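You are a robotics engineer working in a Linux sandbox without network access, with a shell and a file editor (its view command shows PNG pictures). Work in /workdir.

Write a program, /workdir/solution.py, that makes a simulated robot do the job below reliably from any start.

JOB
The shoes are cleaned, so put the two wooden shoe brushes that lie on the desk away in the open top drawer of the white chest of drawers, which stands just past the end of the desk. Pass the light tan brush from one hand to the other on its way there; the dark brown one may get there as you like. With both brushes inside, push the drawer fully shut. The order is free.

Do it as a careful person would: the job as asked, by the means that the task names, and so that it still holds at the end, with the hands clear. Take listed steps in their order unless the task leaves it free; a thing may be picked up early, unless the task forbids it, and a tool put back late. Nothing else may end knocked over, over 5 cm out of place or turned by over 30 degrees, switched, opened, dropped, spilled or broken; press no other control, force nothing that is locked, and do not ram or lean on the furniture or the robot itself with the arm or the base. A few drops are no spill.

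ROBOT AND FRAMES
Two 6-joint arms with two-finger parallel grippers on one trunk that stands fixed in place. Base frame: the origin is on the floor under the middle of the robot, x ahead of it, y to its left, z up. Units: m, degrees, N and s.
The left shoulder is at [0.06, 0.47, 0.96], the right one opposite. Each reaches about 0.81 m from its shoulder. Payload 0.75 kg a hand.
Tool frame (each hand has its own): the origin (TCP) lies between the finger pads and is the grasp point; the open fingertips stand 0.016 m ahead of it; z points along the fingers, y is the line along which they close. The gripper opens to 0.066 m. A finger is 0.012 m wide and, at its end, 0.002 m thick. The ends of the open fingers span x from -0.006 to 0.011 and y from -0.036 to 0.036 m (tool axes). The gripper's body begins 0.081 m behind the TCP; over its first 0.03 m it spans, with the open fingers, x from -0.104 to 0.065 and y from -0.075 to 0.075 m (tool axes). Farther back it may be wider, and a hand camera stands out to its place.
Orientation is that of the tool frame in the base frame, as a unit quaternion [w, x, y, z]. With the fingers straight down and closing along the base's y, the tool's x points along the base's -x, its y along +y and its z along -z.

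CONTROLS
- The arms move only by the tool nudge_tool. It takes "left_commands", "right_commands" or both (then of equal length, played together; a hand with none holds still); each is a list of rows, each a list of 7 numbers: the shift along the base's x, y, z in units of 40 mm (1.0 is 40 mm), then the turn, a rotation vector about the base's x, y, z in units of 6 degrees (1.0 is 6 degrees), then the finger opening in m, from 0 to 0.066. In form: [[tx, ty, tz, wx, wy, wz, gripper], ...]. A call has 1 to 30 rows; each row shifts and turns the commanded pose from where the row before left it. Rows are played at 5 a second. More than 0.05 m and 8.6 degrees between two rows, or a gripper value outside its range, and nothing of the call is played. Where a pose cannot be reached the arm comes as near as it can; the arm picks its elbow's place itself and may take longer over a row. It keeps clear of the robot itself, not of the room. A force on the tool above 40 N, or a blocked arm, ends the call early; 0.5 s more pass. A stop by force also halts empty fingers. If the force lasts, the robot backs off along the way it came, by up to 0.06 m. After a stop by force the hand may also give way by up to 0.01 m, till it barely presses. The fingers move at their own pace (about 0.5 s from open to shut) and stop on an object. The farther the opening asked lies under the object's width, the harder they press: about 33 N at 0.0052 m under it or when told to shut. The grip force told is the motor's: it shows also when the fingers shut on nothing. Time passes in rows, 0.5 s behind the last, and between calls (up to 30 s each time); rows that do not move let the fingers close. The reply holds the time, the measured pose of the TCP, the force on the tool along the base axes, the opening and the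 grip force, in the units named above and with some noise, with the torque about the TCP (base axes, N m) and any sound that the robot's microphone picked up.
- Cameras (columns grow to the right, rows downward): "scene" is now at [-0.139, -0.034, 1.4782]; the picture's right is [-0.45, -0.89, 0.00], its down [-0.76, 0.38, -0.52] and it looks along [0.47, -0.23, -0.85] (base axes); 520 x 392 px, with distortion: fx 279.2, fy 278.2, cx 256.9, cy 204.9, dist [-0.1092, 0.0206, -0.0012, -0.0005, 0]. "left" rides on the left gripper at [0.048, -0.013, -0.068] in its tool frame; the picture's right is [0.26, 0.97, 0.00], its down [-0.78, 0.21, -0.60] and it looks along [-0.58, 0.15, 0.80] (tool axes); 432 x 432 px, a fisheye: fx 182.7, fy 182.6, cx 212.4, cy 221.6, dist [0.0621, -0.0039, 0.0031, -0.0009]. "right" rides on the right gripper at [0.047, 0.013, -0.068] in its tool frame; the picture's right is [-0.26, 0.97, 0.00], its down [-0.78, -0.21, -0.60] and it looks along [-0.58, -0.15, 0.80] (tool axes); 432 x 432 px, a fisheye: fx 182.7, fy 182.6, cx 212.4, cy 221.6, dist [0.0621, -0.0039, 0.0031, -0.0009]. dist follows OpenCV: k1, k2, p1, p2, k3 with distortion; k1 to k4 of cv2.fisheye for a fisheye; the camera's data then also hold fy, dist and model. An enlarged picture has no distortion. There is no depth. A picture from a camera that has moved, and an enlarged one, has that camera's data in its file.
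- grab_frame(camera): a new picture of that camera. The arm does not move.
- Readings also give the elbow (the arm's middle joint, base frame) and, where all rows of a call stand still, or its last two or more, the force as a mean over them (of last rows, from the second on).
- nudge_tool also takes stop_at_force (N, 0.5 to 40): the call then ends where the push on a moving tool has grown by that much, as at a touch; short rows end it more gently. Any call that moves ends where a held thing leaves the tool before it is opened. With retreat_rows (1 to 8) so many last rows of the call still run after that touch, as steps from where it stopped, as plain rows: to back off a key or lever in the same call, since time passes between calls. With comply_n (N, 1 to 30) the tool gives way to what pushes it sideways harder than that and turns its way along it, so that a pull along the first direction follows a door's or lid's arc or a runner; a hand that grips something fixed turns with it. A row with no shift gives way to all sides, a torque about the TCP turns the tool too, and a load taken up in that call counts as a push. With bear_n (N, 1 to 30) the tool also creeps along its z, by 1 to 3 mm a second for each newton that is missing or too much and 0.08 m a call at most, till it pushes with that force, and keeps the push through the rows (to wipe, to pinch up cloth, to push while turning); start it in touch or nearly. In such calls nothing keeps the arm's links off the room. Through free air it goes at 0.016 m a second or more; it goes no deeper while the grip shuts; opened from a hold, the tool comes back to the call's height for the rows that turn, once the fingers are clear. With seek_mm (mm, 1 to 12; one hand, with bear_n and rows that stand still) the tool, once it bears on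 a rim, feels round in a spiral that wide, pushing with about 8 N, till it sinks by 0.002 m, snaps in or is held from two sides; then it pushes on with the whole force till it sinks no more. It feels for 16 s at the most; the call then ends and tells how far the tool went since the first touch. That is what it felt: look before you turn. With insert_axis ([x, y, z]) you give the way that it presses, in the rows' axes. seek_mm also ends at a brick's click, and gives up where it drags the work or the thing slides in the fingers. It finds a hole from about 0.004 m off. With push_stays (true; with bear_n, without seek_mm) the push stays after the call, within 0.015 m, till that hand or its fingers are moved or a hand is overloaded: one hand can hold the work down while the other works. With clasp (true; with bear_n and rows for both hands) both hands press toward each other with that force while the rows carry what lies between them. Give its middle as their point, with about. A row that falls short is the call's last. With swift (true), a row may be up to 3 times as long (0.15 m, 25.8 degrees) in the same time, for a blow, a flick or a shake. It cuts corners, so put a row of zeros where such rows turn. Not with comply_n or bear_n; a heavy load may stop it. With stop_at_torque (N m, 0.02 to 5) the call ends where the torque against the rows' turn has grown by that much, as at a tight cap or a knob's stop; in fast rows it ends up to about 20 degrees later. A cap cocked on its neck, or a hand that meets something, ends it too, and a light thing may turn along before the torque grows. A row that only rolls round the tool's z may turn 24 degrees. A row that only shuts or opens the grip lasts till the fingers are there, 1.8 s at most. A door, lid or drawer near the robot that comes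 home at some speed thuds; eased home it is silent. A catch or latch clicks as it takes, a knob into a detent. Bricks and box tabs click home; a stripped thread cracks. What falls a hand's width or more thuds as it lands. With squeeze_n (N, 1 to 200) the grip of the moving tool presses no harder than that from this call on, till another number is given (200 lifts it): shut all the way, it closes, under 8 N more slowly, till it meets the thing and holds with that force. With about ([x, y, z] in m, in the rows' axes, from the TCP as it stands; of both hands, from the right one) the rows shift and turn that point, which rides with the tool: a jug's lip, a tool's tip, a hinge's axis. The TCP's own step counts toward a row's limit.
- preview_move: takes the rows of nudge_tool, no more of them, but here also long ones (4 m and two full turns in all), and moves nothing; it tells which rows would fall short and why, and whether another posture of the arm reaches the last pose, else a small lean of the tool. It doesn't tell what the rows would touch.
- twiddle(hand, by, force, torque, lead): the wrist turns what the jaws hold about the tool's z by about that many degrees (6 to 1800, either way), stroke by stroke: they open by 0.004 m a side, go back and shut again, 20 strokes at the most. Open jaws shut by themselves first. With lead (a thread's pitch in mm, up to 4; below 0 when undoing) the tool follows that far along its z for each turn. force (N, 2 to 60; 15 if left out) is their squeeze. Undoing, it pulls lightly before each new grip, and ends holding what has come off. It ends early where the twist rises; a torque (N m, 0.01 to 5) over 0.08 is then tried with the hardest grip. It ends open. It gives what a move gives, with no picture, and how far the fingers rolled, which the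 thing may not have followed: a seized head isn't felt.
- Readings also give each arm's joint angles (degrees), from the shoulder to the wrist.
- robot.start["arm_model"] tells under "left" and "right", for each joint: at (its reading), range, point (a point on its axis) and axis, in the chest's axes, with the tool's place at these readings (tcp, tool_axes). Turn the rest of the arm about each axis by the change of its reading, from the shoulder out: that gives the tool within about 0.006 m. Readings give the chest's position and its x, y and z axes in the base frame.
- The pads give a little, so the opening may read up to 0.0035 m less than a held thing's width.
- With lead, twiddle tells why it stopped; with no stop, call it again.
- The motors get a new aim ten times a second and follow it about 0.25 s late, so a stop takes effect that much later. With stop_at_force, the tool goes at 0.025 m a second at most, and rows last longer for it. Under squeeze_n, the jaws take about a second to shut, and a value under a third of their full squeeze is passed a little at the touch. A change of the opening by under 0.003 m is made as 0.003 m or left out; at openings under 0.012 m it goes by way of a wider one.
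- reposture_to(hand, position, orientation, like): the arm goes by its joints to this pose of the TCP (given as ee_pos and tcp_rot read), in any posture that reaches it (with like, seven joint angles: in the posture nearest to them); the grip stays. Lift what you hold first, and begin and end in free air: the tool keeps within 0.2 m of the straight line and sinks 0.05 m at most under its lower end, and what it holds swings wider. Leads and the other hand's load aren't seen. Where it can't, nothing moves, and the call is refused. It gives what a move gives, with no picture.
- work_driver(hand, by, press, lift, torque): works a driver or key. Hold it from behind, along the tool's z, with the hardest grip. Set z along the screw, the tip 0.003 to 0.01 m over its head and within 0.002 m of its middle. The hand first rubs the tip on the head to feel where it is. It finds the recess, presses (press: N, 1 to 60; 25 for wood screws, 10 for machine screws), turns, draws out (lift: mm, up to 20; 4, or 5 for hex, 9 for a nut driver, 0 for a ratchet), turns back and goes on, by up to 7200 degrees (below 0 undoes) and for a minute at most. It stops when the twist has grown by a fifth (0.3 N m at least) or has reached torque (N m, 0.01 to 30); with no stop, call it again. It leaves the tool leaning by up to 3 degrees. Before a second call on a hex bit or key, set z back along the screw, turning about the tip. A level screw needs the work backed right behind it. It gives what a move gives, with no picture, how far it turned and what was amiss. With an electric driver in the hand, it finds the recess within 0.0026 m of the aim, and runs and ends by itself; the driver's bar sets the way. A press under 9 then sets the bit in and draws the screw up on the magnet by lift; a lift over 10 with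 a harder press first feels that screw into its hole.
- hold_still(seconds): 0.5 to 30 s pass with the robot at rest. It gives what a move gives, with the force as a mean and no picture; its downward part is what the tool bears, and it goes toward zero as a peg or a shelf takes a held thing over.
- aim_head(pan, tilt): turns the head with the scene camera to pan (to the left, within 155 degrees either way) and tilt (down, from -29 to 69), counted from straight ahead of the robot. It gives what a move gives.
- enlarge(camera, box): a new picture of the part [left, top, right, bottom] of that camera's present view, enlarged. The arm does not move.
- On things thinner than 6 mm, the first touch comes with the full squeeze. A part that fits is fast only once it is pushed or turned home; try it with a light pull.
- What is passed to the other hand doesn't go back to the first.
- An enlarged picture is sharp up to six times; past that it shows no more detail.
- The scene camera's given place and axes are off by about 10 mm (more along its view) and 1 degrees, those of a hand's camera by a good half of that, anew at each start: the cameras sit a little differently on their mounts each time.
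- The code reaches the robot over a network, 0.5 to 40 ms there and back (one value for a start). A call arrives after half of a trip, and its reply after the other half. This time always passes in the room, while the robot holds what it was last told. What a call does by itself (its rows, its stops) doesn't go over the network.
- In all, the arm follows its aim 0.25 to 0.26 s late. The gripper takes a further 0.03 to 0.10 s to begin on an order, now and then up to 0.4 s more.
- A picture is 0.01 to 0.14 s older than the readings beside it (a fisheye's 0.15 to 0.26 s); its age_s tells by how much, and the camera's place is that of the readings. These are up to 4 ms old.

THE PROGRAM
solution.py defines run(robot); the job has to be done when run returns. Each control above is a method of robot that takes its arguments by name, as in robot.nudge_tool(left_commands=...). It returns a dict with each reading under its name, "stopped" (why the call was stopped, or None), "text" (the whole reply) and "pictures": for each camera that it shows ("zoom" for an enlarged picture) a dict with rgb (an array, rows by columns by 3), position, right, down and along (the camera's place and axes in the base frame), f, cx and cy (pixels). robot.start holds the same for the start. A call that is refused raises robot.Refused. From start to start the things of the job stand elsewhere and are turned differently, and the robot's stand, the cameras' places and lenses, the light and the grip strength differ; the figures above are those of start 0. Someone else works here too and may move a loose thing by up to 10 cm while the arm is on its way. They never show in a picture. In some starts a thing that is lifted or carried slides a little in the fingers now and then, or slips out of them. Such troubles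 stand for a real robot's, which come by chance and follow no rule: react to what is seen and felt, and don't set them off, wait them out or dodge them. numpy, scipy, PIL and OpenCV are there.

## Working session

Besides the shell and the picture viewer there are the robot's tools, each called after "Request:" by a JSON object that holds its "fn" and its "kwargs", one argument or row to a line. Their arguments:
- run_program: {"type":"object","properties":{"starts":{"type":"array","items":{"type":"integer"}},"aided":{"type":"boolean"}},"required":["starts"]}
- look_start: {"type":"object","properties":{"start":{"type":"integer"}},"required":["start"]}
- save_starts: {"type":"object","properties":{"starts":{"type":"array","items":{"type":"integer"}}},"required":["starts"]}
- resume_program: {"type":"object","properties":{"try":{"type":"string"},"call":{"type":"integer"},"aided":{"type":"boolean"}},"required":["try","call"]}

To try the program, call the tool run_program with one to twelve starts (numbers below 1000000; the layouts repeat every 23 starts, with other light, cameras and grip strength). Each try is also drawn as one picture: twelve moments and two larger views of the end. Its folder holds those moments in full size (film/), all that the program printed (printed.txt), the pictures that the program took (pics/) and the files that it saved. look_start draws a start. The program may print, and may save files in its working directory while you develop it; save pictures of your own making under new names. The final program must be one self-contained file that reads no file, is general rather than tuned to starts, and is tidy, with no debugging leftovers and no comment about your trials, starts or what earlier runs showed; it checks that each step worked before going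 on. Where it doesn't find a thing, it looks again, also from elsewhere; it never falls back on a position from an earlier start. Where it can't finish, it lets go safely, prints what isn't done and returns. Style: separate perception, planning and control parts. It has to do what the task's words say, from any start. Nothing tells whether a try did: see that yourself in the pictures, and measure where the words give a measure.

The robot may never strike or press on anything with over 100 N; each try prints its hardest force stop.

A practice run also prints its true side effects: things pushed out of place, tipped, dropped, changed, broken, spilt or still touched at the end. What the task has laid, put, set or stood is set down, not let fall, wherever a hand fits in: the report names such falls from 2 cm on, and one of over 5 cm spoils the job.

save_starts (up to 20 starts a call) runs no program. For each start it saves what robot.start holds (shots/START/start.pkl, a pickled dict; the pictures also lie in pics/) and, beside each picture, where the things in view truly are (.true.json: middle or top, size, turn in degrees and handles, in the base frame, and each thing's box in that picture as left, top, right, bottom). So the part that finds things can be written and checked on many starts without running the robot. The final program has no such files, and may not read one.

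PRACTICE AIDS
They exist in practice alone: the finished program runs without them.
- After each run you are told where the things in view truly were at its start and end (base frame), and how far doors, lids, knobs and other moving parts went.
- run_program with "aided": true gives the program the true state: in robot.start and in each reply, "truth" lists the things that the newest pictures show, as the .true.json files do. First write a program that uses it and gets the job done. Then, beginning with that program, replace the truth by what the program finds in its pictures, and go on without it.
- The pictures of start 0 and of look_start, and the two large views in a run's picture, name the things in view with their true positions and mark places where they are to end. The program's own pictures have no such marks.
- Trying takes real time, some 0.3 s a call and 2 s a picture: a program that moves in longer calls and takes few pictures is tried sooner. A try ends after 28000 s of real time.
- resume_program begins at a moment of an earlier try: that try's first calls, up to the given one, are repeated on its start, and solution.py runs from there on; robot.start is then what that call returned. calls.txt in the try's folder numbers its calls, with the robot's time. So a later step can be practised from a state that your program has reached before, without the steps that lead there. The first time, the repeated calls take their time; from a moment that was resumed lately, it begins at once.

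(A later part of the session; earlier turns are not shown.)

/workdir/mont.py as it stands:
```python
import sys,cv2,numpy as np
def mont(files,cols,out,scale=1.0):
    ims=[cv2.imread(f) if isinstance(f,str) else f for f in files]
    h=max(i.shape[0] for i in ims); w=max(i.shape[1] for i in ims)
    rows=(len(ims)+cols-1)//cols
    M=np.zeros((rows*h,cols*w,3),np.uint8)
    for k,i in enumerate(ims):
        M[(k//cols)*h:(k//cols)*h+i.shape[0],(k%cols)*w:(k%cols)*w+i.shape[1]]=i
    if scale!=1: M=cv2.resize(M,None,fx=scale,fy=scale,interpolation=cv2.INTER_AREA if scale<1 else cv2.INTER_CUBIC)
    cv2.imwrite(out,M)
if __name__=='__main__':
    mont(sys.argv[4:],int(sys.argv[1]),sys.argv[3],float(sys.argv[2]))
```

View /workdir/v/a.png

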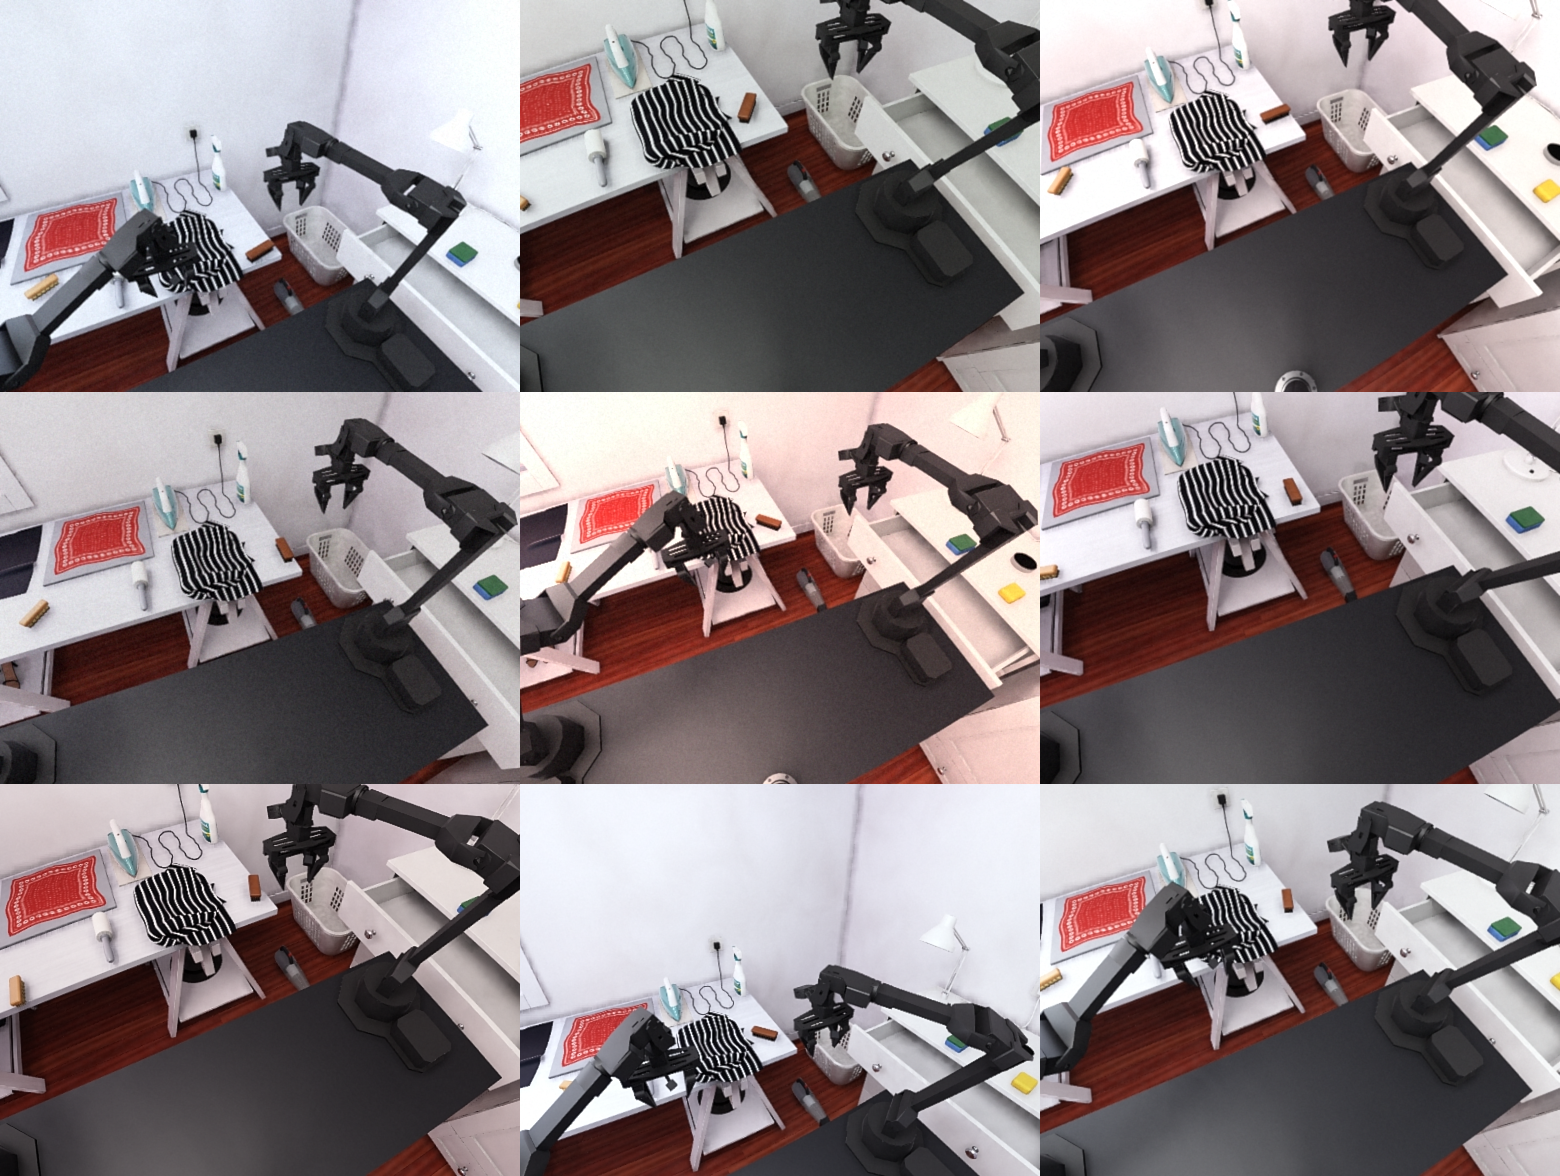

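View /workdir/v/b.png

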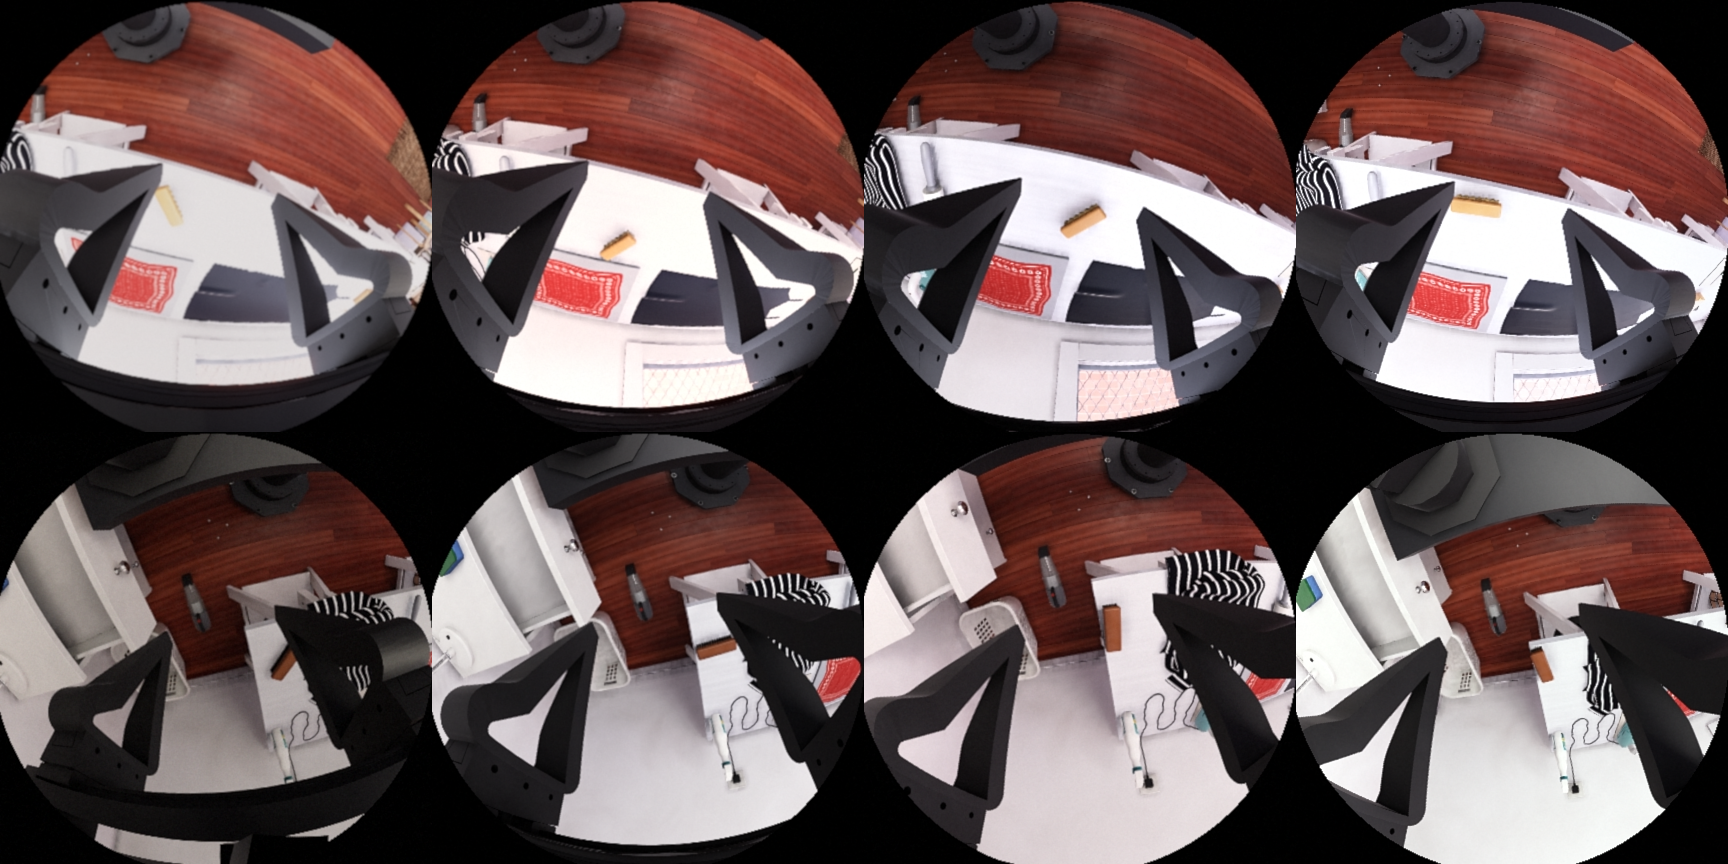

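```bash
cd /workdir; cat > solution.py <<'E'
import numpy as np, pickle
def run(robot):
    log=[]
    def keep(r,tag):
        log.append((tag,r)); return r
    for pan,tilt in [(35,42),(0,42),(-30,42),(-75,45),(-95,45)]:
        r=keep(robot.aim_head(pan=pan,tilt=tilt),'aim')
        print(r['text']); print(list(r['pictures']))
        if 'scene' not in r['pictures']:
            r=keep(robot.grab_frame(camera='scene'),'grab')
        r=keep(robot.enlarge(camera='scene',box=[160,120,360,270]),'zoom')
        print(r['text']); print({k:(v.shape if k=='rgb' else v) for k,v in r['pictures']['zoom'].items()})
    r=keep(robot.enlarge(camera='right',box=[116,116,316,316]),'zoom')
    print({k:(v.shape if k=='rgb' else v) for k,v in r['pictures']['zoom'].items()})
    r=keep(robot.nudge_tool(right_commands=[[0,0,0.5,0,0,0,0.066]]*2),'n')
    print(r['text']); print(list(r['pictures']), list(r))
    r=robot.preview_move(right_commands=[[10,0,-7,0,0,0,0.066]])
    print(r)
    r=robot.preview_move(right_commands=[[0,-8,0,0,0,-10,0.066]])
    print(r['text'])
    pickle.dump(log,open('log.pkl','wb'))
E
```

```text
(no output)
```

Request:
{"fn": "run_program", "kwargs": {
  "starts": [3],
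  "aided": true
}}

```text
start 3: the program ran to its end; ended at 8 s after 19 calls; force stops 0; side effects: none; picture: runs/004_start3/film.png
truly, at the start (base frame, m): horsehair buffing brush middle [0.62, -0.309, 0.768], turned 143.0 degrees; top chest drawer inside top [0.06, -0.851, 0.692], turned 180.0 degrees; crepe suede brush middle [0.596, 0.445, 0.766], turned -144.0 degrees; top chest drawer middle [0.06, -0.791, 0.723], slid to 0.2 (shut 0.0, open 0.343); lint roller middle [0.618, 0.183, 0.776], turned 0.0 degrees
truly, at the end (base frame, m): horsehair buffing brush middle [0.62, -0.309, 0.768], turned 143.0 degrees; top chest drawer inside top [0.06, -0.851, 0.692], turned 180.0 degrees; crepe suede brush middle [0.596, 0.445, 0.766], turned -144.0 degrees; top chest drawer middle [0.06, -0.791, 0.723], slid to 0.2 (shut 0.0, open 0.343); lint roller middle [0.618, 0.183, 0.776], turned 0.0 degrees
truly, parts that move: top chest drawer slides from 0 (shut) to 343 (open) mm: 200 at the start, 200 to 200 on the way, 200 at the end
age_s': 0.235, 'rgb': (432, 432, 3)}
time_s: 8.3
left_ee_pos: [0.3961, 0.4701, 1.0637]
left_tcp_rot: [-0.003, -0.002, 1.0, 0.0]
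left_contact_force: [1.1, -1.0, 0.3]
left_ft_torque: [0.01, 0.09, 0.0]
left_opening: 0.066
left_grasp_force: 0.0
left_joint angles: [0.0, -4.1, 0.0, 94.2, 0.0, 90.4, 0.2]
left_elbow: [0.0979, 0.4702, 1.2641]
right_ee_pos: [0.3211, -0.4345, 1.1068]
right_tcp_rot: [-0.004, -0.001, 1.0, -0.002]
right_contact_force: [-10.3, -1.5, -10.0]
right_ft_torque: [0.0, -0.3, -0.02]
right_opening: 0.066
right_grasp_force: 0.0
right_joint angles: [7.8, -17.3, 0.0, 99.2, -0.1, 98.6, 7.7]
right_elbow: [0.0281, -0.474, 1.2641]
right joints allow a turn about the tool's z of: [160.0, -180.0]
chest position: [0.0, -0.0001, 0.9602]
chest axes: [[1.0, 0.0, 0.0], [0.0, 1.0, 0.0], [0.0, 0.0, 1.0]]
head pan, tilt: [-94.9, 44.9]
[] ['stopped', 'text', 'time_s', 'left_ee_pos', 'left_tcp_rot', 'left_contact_force', 'left_ft_torque', 'left_opening', 'left_grasp_force', 'left_joint angles', 'left_elbow', 'right_ee_pos', 'right_tcp_rot', 'right_contact_force', 'right_ft_torque', 'right_opening', 'right_grasp_force', 'right_joint angles', 'right_elbow', "right joints allow a turn about the tool's z of", 'chest position', 'chest axes', 'head pan, tilt', 'truth', 'pictures']
{'stopped': None, 'text': 'right hand would fall short: row 1 (row 1: joint 2 at its end (1 is at the shoulder); short by 0.084 m and 0.0 degrees; no clear posture reaches the last pose from here)', 'right hand would fall short': 'row 1 (row 1: joint 2 at its end (1 is at the shoulder); short by 0.084 m and 0.0 degrees; no clear posture reaches the last pose from here)', 'truth': [{'name': 'horsehair buffing brush', 'centre': [0.62, -0.309, 0.768], 'size': [0.12, 0.04, 0.036], 'yaw': 143.0, 'tilt': 0, 'foot_top_z': [0.75, 0.786]}, {'name': 'top chest drawer inside', 'top': [0.06, -0.851, 0.692], 'size': [0.687, 0.354], 'yaw': 180.0},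 {'name': 'crepe suede brush', 'centre': [0.596, 0.445, 0.766], 'size': [0.11, 0.034, 0.033], 'yaw': -144.0, 'tilt': 0, 'foot_top_z': [0.75, 0.783]}, {'name': 'top chest drawer', 'centre': [0.06, -0.791, 0.723], 'handles': [[0.261, -0.62, 0.742], [-0.141, -0.62, 0.742]], 'moves': 'slides', 'axis': [0.0, 1.0, 0.0], 'now': 0.2, 'shut_open': [0.0, 0.343]}, {'name': 'lint roller', 'centre': [0.618, 0.183, 0.776], 'size': [0.221, 0.032, 0.032], 'yaw': 0.0, 'tilt': 8, 'foot_top_z': [0.758, 0.794], 'handles': [[0.56, 0.183, 0.776]]}], 'pictures': {}}
every row is in reach
```

```bash
cd /workdir; ls -R runs/004_start3 | head -60; cat runs/004_start3/calls.txt; head -c 3500 runs/004_start3/printed.txt; grep "'f'" runs/004_start3/printed.txt | tail -3
```

```text
runs/004_start3:
calls.txt
film
film.png
log.pkl
pics
printed.txt
solution.py

runs/004_start3/film:
00_0s.png
01_2s.png
02_2s.png
03_3s.png
04_3s.png
05_5s.png
06_5s.png
07_6s.png
08_6s.png
09_7s.png
10_7s.png
11_8s.png

runs/004_start3/pics:
000_left.json
000_left.png
000_right.json
000_right.png
000_scene.json
000_scene.png
002_scene.json
002_scene.png
003_zoom.json
003_zoom.png
005_scene.json
005_scene.png
006_zoom.json
006_zoom.png
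008_scene.json
008_scene.png
009_zoom.json
009_zoom.png
011_scene.json
011_scene.png
012_zoom.json
012_zoom.png
014_scene.json
014_scene.png
015_zoom.json
015_zoom.png
016_zoom.json
016_zoom.png
1 1.8 s aim_head
2 1.8 s grab_frame
3 1.8 s enlarge
4 3.2 s aim_head
5 3.2 s grab_frame
6 3.2 s enlarge
7 4.6 s aim_head
8 4.6 s grab_frame
9 4.6 s enlarge
10 6.1 s aim_head
11 6.1 s grab_frame
12 6.1 s enlarge
13 7.3 s aim_head
14 7.3 s grab_frame
15 7.4 s enlarge
16 7.4 s enlarge
17 8.3 s nudge_tool
18 8.3 s preview_move
19 8.3 s preview_move
time_s: 1.8
left_ee_pos: [0.3961, 0.4701, 1.0638]
left_tcp_rot: [-0.003, -0.002, 1.0, 0.0]
left_contact_force: [5.1, 0.1, 4.3]
left_ft_torque: [0.03, 0.4, 0.0]
left_opening: 0.066
left_grasp_force: 0.1
left_joint angles: [0.0, -4.1, 0.0, 94.1, 0.0, 90.5, 0.2]
left_elbow: [0.0979, 0.4702, 1.2641]
right_ee_pos: [0.322, -0.4344, 1.0684]
right_tcp_rot: [-0.004, -0.001, 1.0, -0.002]
right_contact_force: [1.1, 1.0, -1.5]
right_ft_torque: [-0.05, -0.14, 0.01]
right_opening: 0.066
right_grasp_force: 0.1
right_joint angles: [7.8, -17.6, 0.0, 106.8, -0.1, 91.3, 7.7]
right_elbow: [0.027, -0.4749, 1.2639]
chest position: [0.0, -0.0001, 0.9602]
chest axes: [[1.0, 0.0, 0.0], [0.0, 1.0, 0.0], [0.0, 0.0, 1.0]]
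head pan, tilt: [34.9, 42.0]
[]
2.55 times; it has an f, cx and cy of its own
{'position': array([-0.1292,  0.0542,  1.5031]), 'right': array([ 0.5716, -0.8206,  0.    ]), 'down': array([-0.5495, -0.3827, -0.7427]), 'along': array([ 0.6094,  0.4245, -0.6696]), 'f': 780.2, 'cx': 251.6, 'cy': 221.5, 'age_s': 0.017, 'rgb': (392, 520, 3)}
time_s: 3.2
left_ee_pos: [0.3961, 0.4701, 1.0638]
left_tcp_rot: [-0.003, -0.002, 1.0, 0.0]
left_contact_force: [0.6, -0.4, 0.7]
left_ft_torque: [0.0, 0.09, 0.04]
left_opening: 0.066
left_grasp_force: 0.0
left_joint angles: [0.0, -4.1, 0.0, 94.1, 0.0, 90.4, 0.2]
left_elbow: [0.0979, 0.4702, 1.2641]
right_ee_pos: [0.322, -0.4345, 1.0684]
right_tcp_rot: [-0.004, -0.001, 1.0, -0.002]
right_contact_force: [-0.5, 0.4, -1.1]
right_ft_torque: [-0.04, -0.2, -0.02]
right_opening: 0.066
right_grasp_force: 0.0
right_joint angles: [7.8, -17.6, 0.0, 106.8, -0.1, 91.3, 7.7]
right_elbow: [0.027, -0.4749, 1.2639]
chest position: [0.0, -0.0001, 0.9602]
chest axes: [[1.0, 0.0, 0.0], [0.0, 1.0, 0.0], [0.0, 0.0, 1.0]]
head pan, tilt: [0.1, 42.0]
[]
2.55 times; it has an f, cx and cy of its own
{'position': array([-1.1220e-01,  2.0000e-04,  1.5032e+00]), 'right': array([ 0.0018, -1.    ,  0.    ]), 'down': array([-0.6696, -0.0012, -0.7427]), 'along': array([ 0.7427,  0.0013, -0.6696]), 'f': 780.2, 'cx': 251.6, 'cy': 221.5, 'age_s': 0.028, 'rgb': (392, 520, 3)}
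time_s: 4.6
left_ee_pos: [0.3961, 0.4701, 1.0637]
left_tcp_rot: [-0.003, -0.002, 1.0, 0.0]
left_contact_force: [1.0, -0.1, 1.5]
left_ft_torque: [0.02, 0.07, 0.02]
left_opening: 0.066
left_grasp_force: 0.1
left_joint angles: [0.0, -4.1, 0.0, 94.1, 0.0, 90.4, 0.2]
left_elbow: [0.0979, 0.4702, 1.2641]
right_ee_pos: [0.322, -0.4345, 1.0684]
right_tcp_rot: [-0.004, -0.001, 1.0, -0.002]
right_contact_force: [-0.3, -0.4, -1.4]
right_ft_torque: [-0.06, -0.19, 0.02]
right_opening: 0.066
right_grasp_force: 0.1
right_joint angles: [7.8, -17.6, 0.0, 106.8, -0.1, 91.3, 7.7]
right_elbow: [0.027, -0.4749, 1.2639]
chest position: [0.0, -0.0001, 0.9602]
chest axes: [[1.0, 0.0, 0.0], [0.0, 1.0, 0.0], [0.0, 0.0, 1.0]]
head pan, tilt: [-30.1, 42.0]
[]
2.55 times; it has an f, cx and cy of its own
{'position': array([-0.125 , -0.0475,  1.5032]), 'right': array([-0.5009, -0.8655,  0.    ]), 'down': array([-0.5795,  0.3354, -0.7427]), 'along': array([ 0.6428, -0.372 , -0.6696]), 'f': 780.2, 'cx': 251.6, 'cy': 221.5, 'age_s': 0.027, 'rgb': (392, 520, 3)}
time_s: 6.1
left_ee_pos: [0.3961, 0.4701, 1.0637]
left_tcp_rot: [-0.003, -0.002, 1.0, 0.0]
left_contact_force: [1.3, -0.1, 0.7]
left_ft_torque: [0.01, 0.06, 0.0]
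left_opening: 0.066
left_grasp_force: 0.0
left_joint angles: [0.0, -4.1, 0.0, 94.1, 0.0, 90.4, 0.2]
left_elbow: [0.0979, 0.4702, 1.2641]
right_ee_pos: [0.322, -0.4345, 1.0685]
right_tcp_rot: [-0.{'position': array([-0.1833, -0.089 ,  1.4985]), 'right': array([-0.9663, -0.2575,  0.    ]), 'down': array([-0.1818,  0.6822, -0.7083]), 'along': array([ 0.1824, -0.6844, -0.706 ]), 'f': 780.2, 'cx': 251.6, 'cy': 221.5, 'age_s': 0.015, 'rgb': (392, 520, 3)}
{'position': array([-0.2149, -0.0918,  1.4985]), 'right': array([-0.9963,  0.086 ,  0.    ]), 'down': array([ 0.0607,  0.7033, -0.7083]), 'along': array([-0.0609, -0.7056, -0.706 ]), 'f': 780.2, 'cx': 251.6, 'cy': 221.5, 'age_s': 0.013, 'rgb': (392, 520, 3)}
{'position': array([ 0.2749, -0.4213,  1.136 ]), 'right': array([ 0.2551,  0.9669, -0.005 ]), 'down': array([ 0.7805, -0.2029,  0.5914]), 'along': array([ 0.5708, -0.1547, -0.8063]), 'f': 324.7, 'cx': 206.4, 'cy': 230.4, 'age_s': 0.235, 'rgb': (432, 432, 3)}
```

View /workdir/runs/004_start3/film.png

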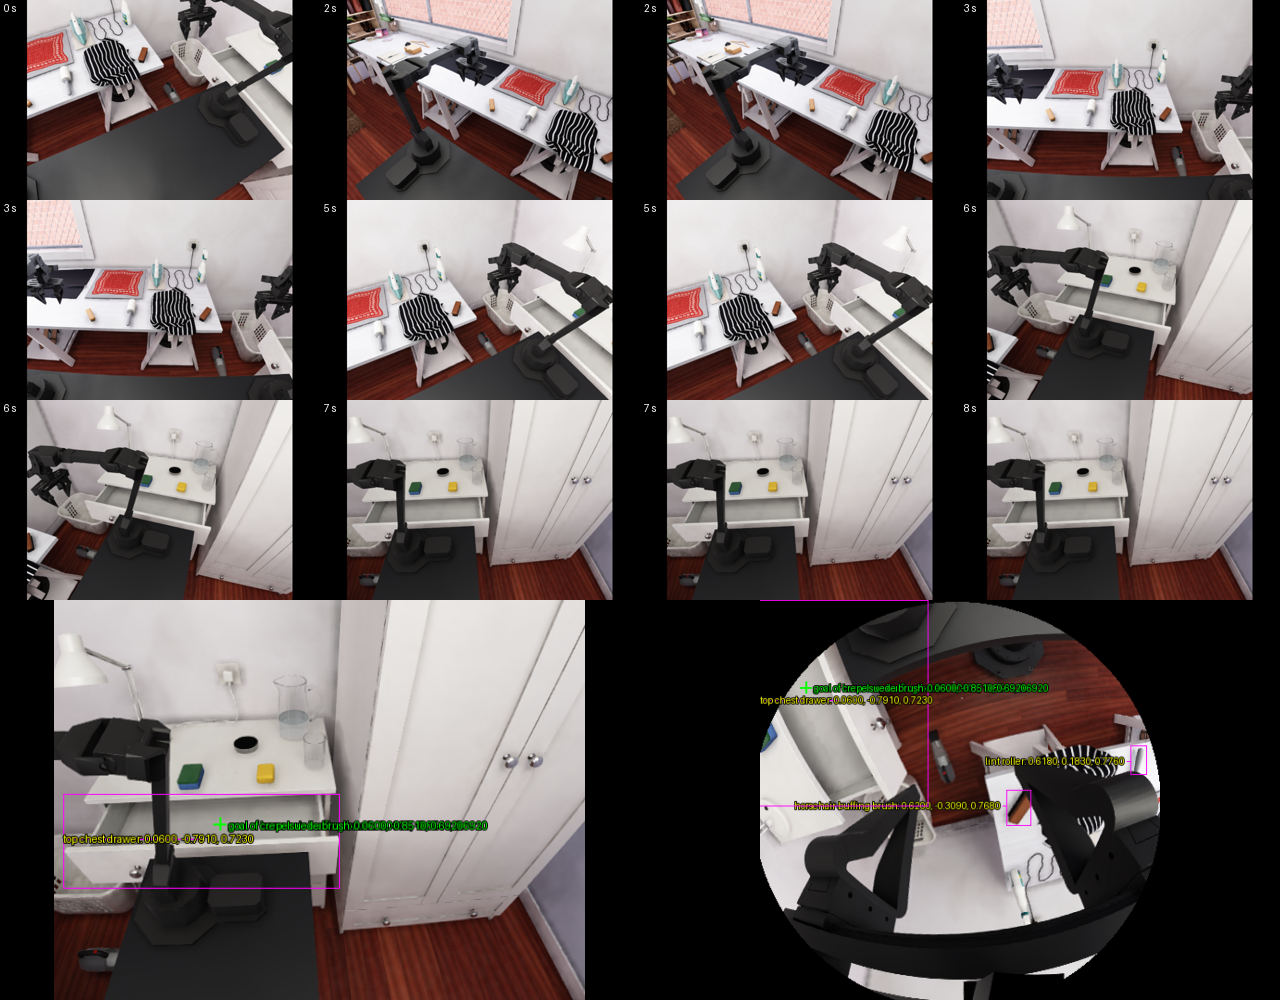

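```bash
cd /workdir; python3 mont.py 3 1 v/a.png runs/004_start3/pics/{002_scene,005_scene,011_scene,003_zoom,006_zoom,009_zoom,012_zoom,015_zoom,016_zoom}.png
```

```text
(no output)
```

View /workdir/v/a.png

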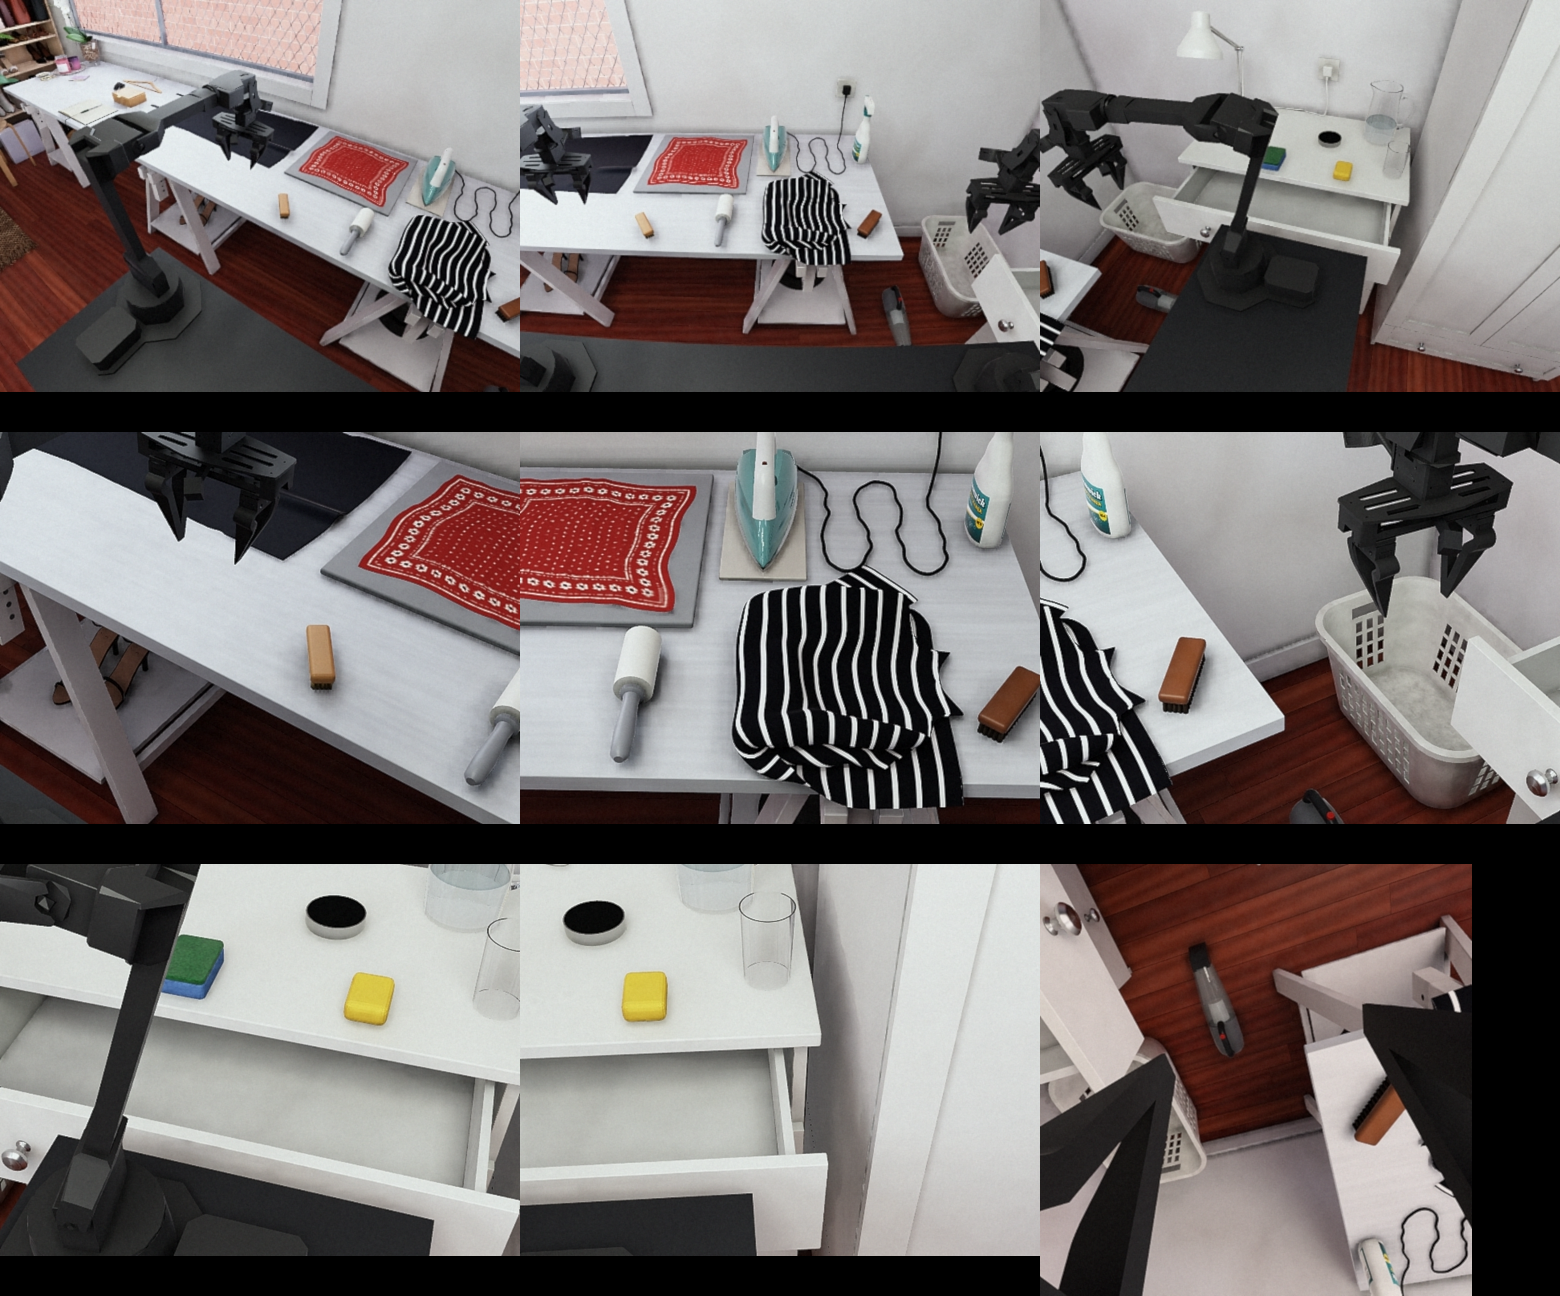

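```bash
cd /workdir; mkdir -p dev; cat > dev/base.py <<'E'
import numpy as np, cv2, pickle
from scipy.spatial.transform import Rotation as Rot

UP = np.array([0., 0., 1.])
def unit(v):
    v = np.asarray(v, float); return v / np.linalg.norm(v)
def rot(axis, deg):
    return Rot.from_rotvec(unit(axis) * np.radians(deg)).as_matrix()
def quat2mat(q):
    return Rot.from_quat([q[1], q[2], q[3], q[0]]).as_matrix()
def mat2quat(R):
    x, y, z, w = Rot.from_matrix(R).as_quat(); return [w, x, y, z]
def rotvec(R):
    return np.degrees(Rot.from_matrix(R).as_rotvec())
def tool(z, x):
    z = unit(z); x = unit(np.asarray(x, float) - z * np.dot(x, z))
    return np.column_stack([x, np.cross(z, x), z])
DOWN = tool([0, 0, -1], [-1, 0, 0])

class Kin:
    """joint vector: 6 angles, right-arm sign convention"""
    def __init__(self, side):
        self.S = np.array([0.06, 0.47 if side == 'left' else -0.47, 0.96])
        self.sign = np.array([-1, 1, 1, -1, 1, -1]) if side == 'left' else np.ones(6)
        self.L1, self.L2, self.L3, self.off = 0.3059, 0.3, 0.1997, 11.31
        self.lo = np.array([-175, -104, 2, -175, -105, -175.]); self.hi = np.array([175, 70, 178, 175, 126, 175.])
    def from_reading(self, a):
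        return np.delete(np.array(a, float), 2) * self.sign
    def to_reading(self, q):
        return list(np.insert(np.array(q) * self.sign, 2, 0.0))
    def frames(self, q):
        Rz = rot(UP, q[0]); a = q[1] + self.off
        E = self.S + Rz @ rot([0, 1, 0], a) @ UP * self.L1
        Rf = Rz @ rot([0, 1, 0], a + q[2] - self.off)
        W = E + Rf @ UP * self.L2
        R = Rf @ rot(UP, q[3]) @ rot([0, 1, 0], q[4]) @ rot(UP, q[5])
        return E, W, W + R[:, 2] * self.L3, R
    def fk(self, q):
        return self.frames(q)[2:]
    def ik(self, p, R):
        W = p - R[:, 2] * self.L3 - self.S
        d = np.linalg.norm(W)
        if d >= self.L1 + self.L2 or d < 0.05: return []
        q0 = np.degrees(np.arctan2(W[1], W[0]))
        th = np.degrees(np.arctan2(np.hypot(W[0], W[1]), W[2]))
        b = np.degrees(np.arccos((self.L1**2 + d * d - self.L2**2) / (2 * self.L1 * d)))
        g = 180 - np.degrees(np.arccos((self.L1**2 + self.L2**2 - d * d) / (2 * self.L1 * self.L2)))
        q1 = th - b - self.off; q2 = g + self.off
        M = (rot(UP, q0) @ rot([0, 1, 0], q1 + q2)).T @ R
        q3 = np.degrees(np.arctan2(M[1, 2], M[0, 2])); q4 = np.degrees(np.arccos(np.clip(M[2, 2], -1, 1)))
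        q5 = np.degrees(np.arctan2(M[2, 1], -M[2, 0]))
        w = lambda a: (a + 180) % 360 - 180
        return [np.array([q0, q1, q2, q3, q4, q5]), np.array([q0, q1, q2, w(q3 + 180), -q4, w(q5 + 180)])]
    def margin(self, q):
        return min((q - self.lo).min(), (self.hi - q).min())

class Cam:
    def __init__(self, pic):
        self.rgb = pic['rgb']; self.p = np.array(pic['position'], float)
        self.R = np.column_stack([pic['right'], pic['down'], pic['along']])
        self.K = np.array([[pic['f'], 0, pic['cx']], [0, pic.get('fy', pic['f']), pic['cy']], [0, 0, 1.]])
        self.model = pic.get('model', 'pinhole'); self.dist = np.array(pic.get('dist', np.zeros(5)), float)
    def project(self, P):
        return self.proj_cam((np.atleast_2d(P) - self.p) @ self.R)
    def proj_cam(self, C):
        if self.model == 'fisheye':
            r = np.hypot(C[:, 0], C[:, 1]) + 1e-12; t = np.arctan2(r, C[:, 2]); k = self.dist
            d = t * (1 + k[0] * t**2 + k[1] * t**4 + k[2] * t**6 + k[3] * t**8) / r
            x, y = C[:, 0] * d, C[:, 1] * d
        else:
            x, y = C[:, 0] / C[:, 2], C[:, 1] / C[:, 2]; k1, k2, p1, p2, k3 = self.dist; r2 = x * x + y * y
            g = 1 + k1 * r2 + k2 * r2**2 + k3 * r2**3
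            x, y = x * g + 2 * p1 * x * y + p2 * (r2 + 2 * x * x), y * g + p1 * (r2 + 2 * y * y) + 2 * p2 * x * y
        return np.column_stack([self.K[0, 0] * x + self.K[0, 2], self.K[1, 1] * y + self.K[1, 2]])
    def rays_cam(self, uv):
        uv = np.atleast_2d(np.asarray(uv, float))
        if self.model == 'fisheye':
            x = (uv[:, 0] - self.K[0, 2]) / self.K[0, 0]; y = (uv[:, 1] - self.K[1, 2]) / self.K[1, 1]
            d = np.hypot(x, y) + 1e-12; t = d.copy(); k = self.dist
            for _ in range(12): t = d / (1 + k[0] * t**2 + k[1] * t**4 + k[2] * t**6 + k[3] * t**8)
            return np.column_stack([x / d * np.sin(t), y / d * np.sin(t), np.cos(t)])
        n = cv2.undistortPoints(uv.reshape(-1, 1, 2), self.K, self.dist).reshape(-1, 2)
        v = np.column_stack([n, np.ones(len(n))]); return v / np.linalg.norm(v, axis=1)[:, None]
    def rays(self, uv): return self.rays_cam(uv) @ self.R.T
    def on_plane(self, uv, z):
        d = self.rays(uv); return self.p + d * ((z - self.p[2]) / d[:, 2])[:, None]
E
cat > dev/rob.py <<'E'
class Rig:
    def __init__(self, robot):
        self.robot = robot; self.r = robot.start; self.log = [('start', robot.start)]
        self.kin = {s: Kin(s) for s in ('left', 'right')}
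        self.cmd = {s: self.pose(s) for s in ('left', 'right')}
        self.grip = {s: self.r[s + '_opening'] for s in ('left', 'right')}
    def pose(self, s): return np.array(self.r[s + '_ee_pos'], float), quat2mat(self.r[s + '_tcp_rot'])
    def q(self, s): return self.kin[s].from_reading(self.r[s + '_joint angles'])
    def call(self, name, tag='', **kw):
        r = getattr(self.robot, name)(**kw)
        if 'left_ee_pos' in r: self.r = r
        r['cmd'] = dict(self.cmd); self.log.append((name + ':' + tag, r)); return r
    def follow(self, s, poses, grip=None, tag='', **kw):
        if grip is not None: self.grip[s] = grip
        for i in range(0, len(poses), 30):
            rows = []; p0, R0 = self.cmd[s]
            for p, R in poses[i:i + 30]:
                rows.append([*((p - p0) / 0.04), *(rotvec(R @ R0.T) / 6), self.grip[s]]); p0, R0 = p, R
            self.cmd[s] = (p0, R0)
            r = self.call('nudge_tool', tag, **{s + '_commands': [[float(x) for x in r] for r in rows]}, **kw)
            if r['stopped']: print(tag, 'STOP', r['stopped']); break
        return r
    def line(self, s, p, R=None, step=0.03, **kw):
        p0, R0 = self.cmd[s]; R = R0 if R is None else R; p = np.array(p, float); w = rotvec(R @ R0.T)
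        n = int(max(1, np.ceil(np.linalg.norm(p - p0) / step), np.ceil(np.linalg.norm(w) / 7)))
        return self.follow(s, [(p0 + (p - p0) * k / n, Rot.from_rotvec(np.radians(w) * k / n).as_matrix() @ R0) for k in range(1, n + 1)], **kw)
    def joints(self, s, p, R, **kw):
        k = self.kin[s]; q0 = min(k.ik(*self.cmd[s]), key=lambda q: np.abs(q - self.q(s)).sum())
        q1 = k.ik(np.array(p, float), R)[0]
        n = 2
        while True:
            P = [k.fk(q0 + (q1 - q0) * i / n) for i in range(n + 1)]
            if all(np.linalg.norm(a[0] - b[0]) < 0.04 and np.linalg.norm(rotvec(a[1] @ b[1].T)) < 8 for a, b in zip(P, P[1:])): break
            n += 1
        return self.follow(s, P[1:], **kw)
    def report(self, s, tag=''):
        p, R = self.pose(s)
        print(tag, s, 'cmd', self.cmd[s][0].round(3), 'err mm', ((p - self.cmd[s][0]) * 1000).round(1), 'deg', rotvec(R @ self.cmd[s][1].T).round(1), 'F', self.r[s + '_contact_force'], 'q', self.q(s).round(0), 'o', self.r[s + '_opening'], 't', self.r['time_s'])
    def save(self): pickle.dump(self.log, open('log.pkl', 'wb'))
E
cat > t.py <<'E'
exec(open('dev/base.py').read())
for s in [0,1,2]:
    d=pickle.load(open(f'shots/{s}/start.pkl','rb'))
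    for side in ['left','right']:
        k=Kin(side); q=k.from_reading(d[side+'_joint angles']); p,R=k.fk(q)
        print(p-d[side+'_ee_pos'], rotvec(R@quat2mat(d[side+'_tcp_rot']).T).round(2), (k.ik(p,R)[0]-q).round(3))
# camera mounts
for s in range(0,12):
    d=pickle.load(open(f'shots/{s}/start.pkl','rb'))
    o=''
    for side in ['left','right']:
        c=Cam(d['pictures'][side]); R=quat2mat(d[side+'_tcp_rot']); p=np.array(d[side+'_ee_pos'])
        o+=f"{(R.T@(c.p-p)).round(3)} {(R.T@c.R[:,2]).round(2)} {c.K[0,0]} | "
    print(o)
E
python3 t.py
```

```text
[-0.00048246 -0.00020718 -0.00011325] [ 0.02  0.03 -0.1 ] [ 0. -0.  0.  0. -0.  0.]
[ 2.68810597e-04 -1.00821252e-04  8.62220827e-05] [-0.05  0.04 -0.01] [-0. -0.  0.  0. -0. -0.]
[2.71617208e-04 9.82468513e-06 2.20403627e-04] [-0.05  0.08  0.  ] [ 0.  0.  0. -0. -0.  0.]
[ 6.38166182e-04  6.34394962e-05 -2.72163863e-04] [ 0.02  0.06 -0.02] [-0.  0.  0. -0. -0. -0.]
[ 3.06039982e-04 -1.82143952e-04  3.10313987e-05] [0.01 0.04 0.01] [ 0.  0.  0. -0. -0.  0.]
[ 4.35323249e-04 -3.75706147e-05 -1.67039152e-04] [0.01 0.08 0.07] [ 0. -0.  0. -0. -0.  0.]
[ 0.047 -0.012 -0.067] [-0.58  0.15  0.8 ] 182.7 | [ 0.048  0.012 -0.068] [-0.58 -0.15  0.8 ] 182.7 | 
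[ 0.047 -0.013 -0.067] [-0.58  0.15  0.8 ] 182.7 | [ 0.048  0.014 -0.068] [-0.58 -0.15  0.8 ] 182.7 | 
[ 0.048 -0.012 -0.067] [-0.58  0.15  0.8 ] 182.7 | [ 0.047  0.013 -0.068] [-0.58 -0.15  0.8 ] 182.7 | 
[ 0.047 -0.013 -0.067] [-0.58  0.15  0.8 ] 182.7 | [ 0.048  0.013 -0.067] [-0.58 -0.15  0.8 ] 182.7 | 
[ 0.047 -0.013 -0.067] [-0.58  0.15  0.8 ] 182.7 | [ 0.048  0.013 -0.068] [-0.58 -0.15  0.8 ] 182.7 | 
[ 0.047 -0.012 -0.067] [-0.58  0.15  0.8 ] 182.7 | [ 0.048  0.012 -0.067] [-0.58 -0.15  0.8 ] 182.7 | 
[ 0.048 -0.012 -0.067] [-0.57  0.15  0.8 ] 182.7 | [ 0.047  0.012 -0.068] [-0.57 -0.15  0.8 ] 182.7 | 
[ 0.048 -0.013 -0.067] [-0.58  0.15  0.8 ] 182.7 | [ 0.048  0.013 -0.067] [-0.58 -0.15  0.8 ] 182.7 | 
[ 0.047 -0.012 -0.067] [-0.58  0.15  0.8 ] 182.7 | [ 0.048  0.012 -0.068] [-0.57 -0.15  0.8 ] 182.7 | 
[ 0.047 -0.013 -0.067] [-0.58  0.15  0.8 ] 182.7 | [ 0.048  0.013 -0.068] [-0.58 -0.15  0.8 ] 182.7 | 
[ 0.047 -0.013 -0.067] [-0.57  0.15  0.8 ] 182.7 | [ 0.048  0.013 -0.068] [-0.58 -0.15  0.8 ] 182.7 | 
[ 0.047 -0.013 -0.067] [-0.58  0.15  0.8 ] 182.7 | [ 0.048  0.013 -0.068] [-0.58 -0.15  0.8 ] 182.7 | 
```

```bash
cd /workdir; cat > dev/e1.py <<'E'
def zoom_at(g, cam_pic, P, half, camera='scene', tag=''):
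    u, v = Cam(cam_pic).project(P)[0]; h, w = cam_pic['rgb'].shape[:2]
    hx, hy = half, half * h / w
    u = np.clip(u, hx, w - hx); v = np.clip(v, hy, h - hy)
    return g.call('enlarge', tag, camera=camera, box=[int(u - hx), int(v - hy), int(u + hx), int(v + hy)])
def run(robot):
    g = Rig(robot)
    # gripper shape
    g.call('aim_head', pan=10, tilt=25)
    sc = g.call('grab_frame', 'sc', camera='scene')['pictures']['scene']
    for roll in (0, 90, 170):
        g.joints('left', [0.42, 0.12, 1.12], rot(UP, -10 - roll) @ DOWN if roll < 100 else rot(UP, -200) @ DOWN); g.report('left', f'roll{roll}')
        zoom_at(g, sc, [0.42, 0.12, 1.22], 85, tag='shape')
    g.joints('left', [0.40, 0.47, 1.05], DOWN); g.report('left', 'home')
    for i in range(3):
        g.line('left', g.cmd['left'][0]); g.report('left', 'still')
    for i in range(4):
        g.line('left', g.cmd['left'][0] + [0, 0, -0.003]); g.report('left', 'down3')
    for i in range(4):
        g.line('left', g.cmd['left'][0] + [0.003, 0, 0]); g.report('left', 'x3')
    for p, a in [((0.40, -0.60, 1.0), -90), ((0.30, -0.72, 1.0), -90), ((0.25, -0.76, 1.0), 0), ((0.25, -0.76, 1.0), -180), ((0.50, -0.70, 1.0), -150)]:
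        g.joints('right', p, rot(UP, a) @ DOWN); g.report('right', 'drawer')
        g.call('grab_frame', 'drawer', camera='right')
    g.joints('right', (0.45, -0.30, 1.05), DOWN); g.report('right', 'back')
    g.call('aim_head', pan=-68, tilt=43)
    sc = g.call('grab_frame', 'sc', camera='scene')['pictures']['scene']
    zoom_at(g, sc, [0.35, -0.76, 0.78], 70, tag='dr')
    zoom_at(g, sc, [-0.25, -0.76, 0.78], 70, tag='dr')
    g.save()
E
cat dev/base.py dev/rob.py dev/e1.py > solution.py
```

```text
(no output)
```

Request:
{"fn": "run_program", "kwargs": {
  "starts": [3],
  "aided": true
}}

```text
start 3: the program crashed; ended at 1 s after 2 calls; force stops 0; side effects: none; picture: runs/005_start3/film.png
truly, at the start (base frame, m): horsehair buffing brush middle [0.62, -0.309, 0.768], turned 143.0 degrees; top chest drawer inside top [0.06, -0.851, 0.692], turned 180.0 degrees; crepe suede brush middle [0.596, 0.445, 0.766], turned -144.0 degrees; top chest drawer middle [0.06, -0.791, 0.723], slid to 0.2 (shut 0.0, open 0.343); lint roller middle [0.618, 0.183, 0.776], turned 0.0 degrees
truly, at the end (base frame, m): horsehair buffing brush middle [0.62, -0.309, 0.768], turned 143.0 degrees; top chest drawer inside top [0.06, -0.851, 0.692], turned 180.0 degrees; crepe suede brush middle [0.596, 0.445, 0.766], turned -144.0 degrees; top chest drawer middle [0.06, -0.791, 0.723], slid to 0.2 (shut 0.0, open 0.343); lint roller middle [0.618, 0.183, 0.776], turned 0.0 degrees
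truly, parts that move: top chest drawer slides from 0 (shut) to 343 (open) mm: 200 at the start, 200 to 200 on the way, 200 at the end
Traceback (most recent call last):
  File "solution.py", line 137, in run
    g.joints('left', [0.42, 0.12, 1.12], rot(UP, -10 - roll) @ DOWN if roll < 100 else rot(UP, -200) @ DOWN); g.report('left', f'roll{roll}')
    ~~~~~~~~^^^^^^^^^^^^^^^^^^^^^^^^^^^^^^^^^^^^^^^^^^^^^^^^^^^^^^^^^^^^^^^^^^^^^^^^^^^^^^^^^^^^^^^^^^^^^^^^
  File "solution.py", line 115, in joints
    q1 = k.ik(np.array(p, float), R)[0]
         ~~~~~~~~~~~~~~~~~~~~~~~~~~~^^^
IndexError: list index out of range
```

```bash
cd /workdir; sed -i 's/\[0.42, 0.12, 1.12\]/[0.38, 0.15, 1.08]/; s/\[0.42, 0.12, 1.22\]/[0.38, 0.15, 1.18]/' dev/e1.py; cat dev/base.py dev/rob.py dev/e1.py > solution.py
```

```text
(no output)
```

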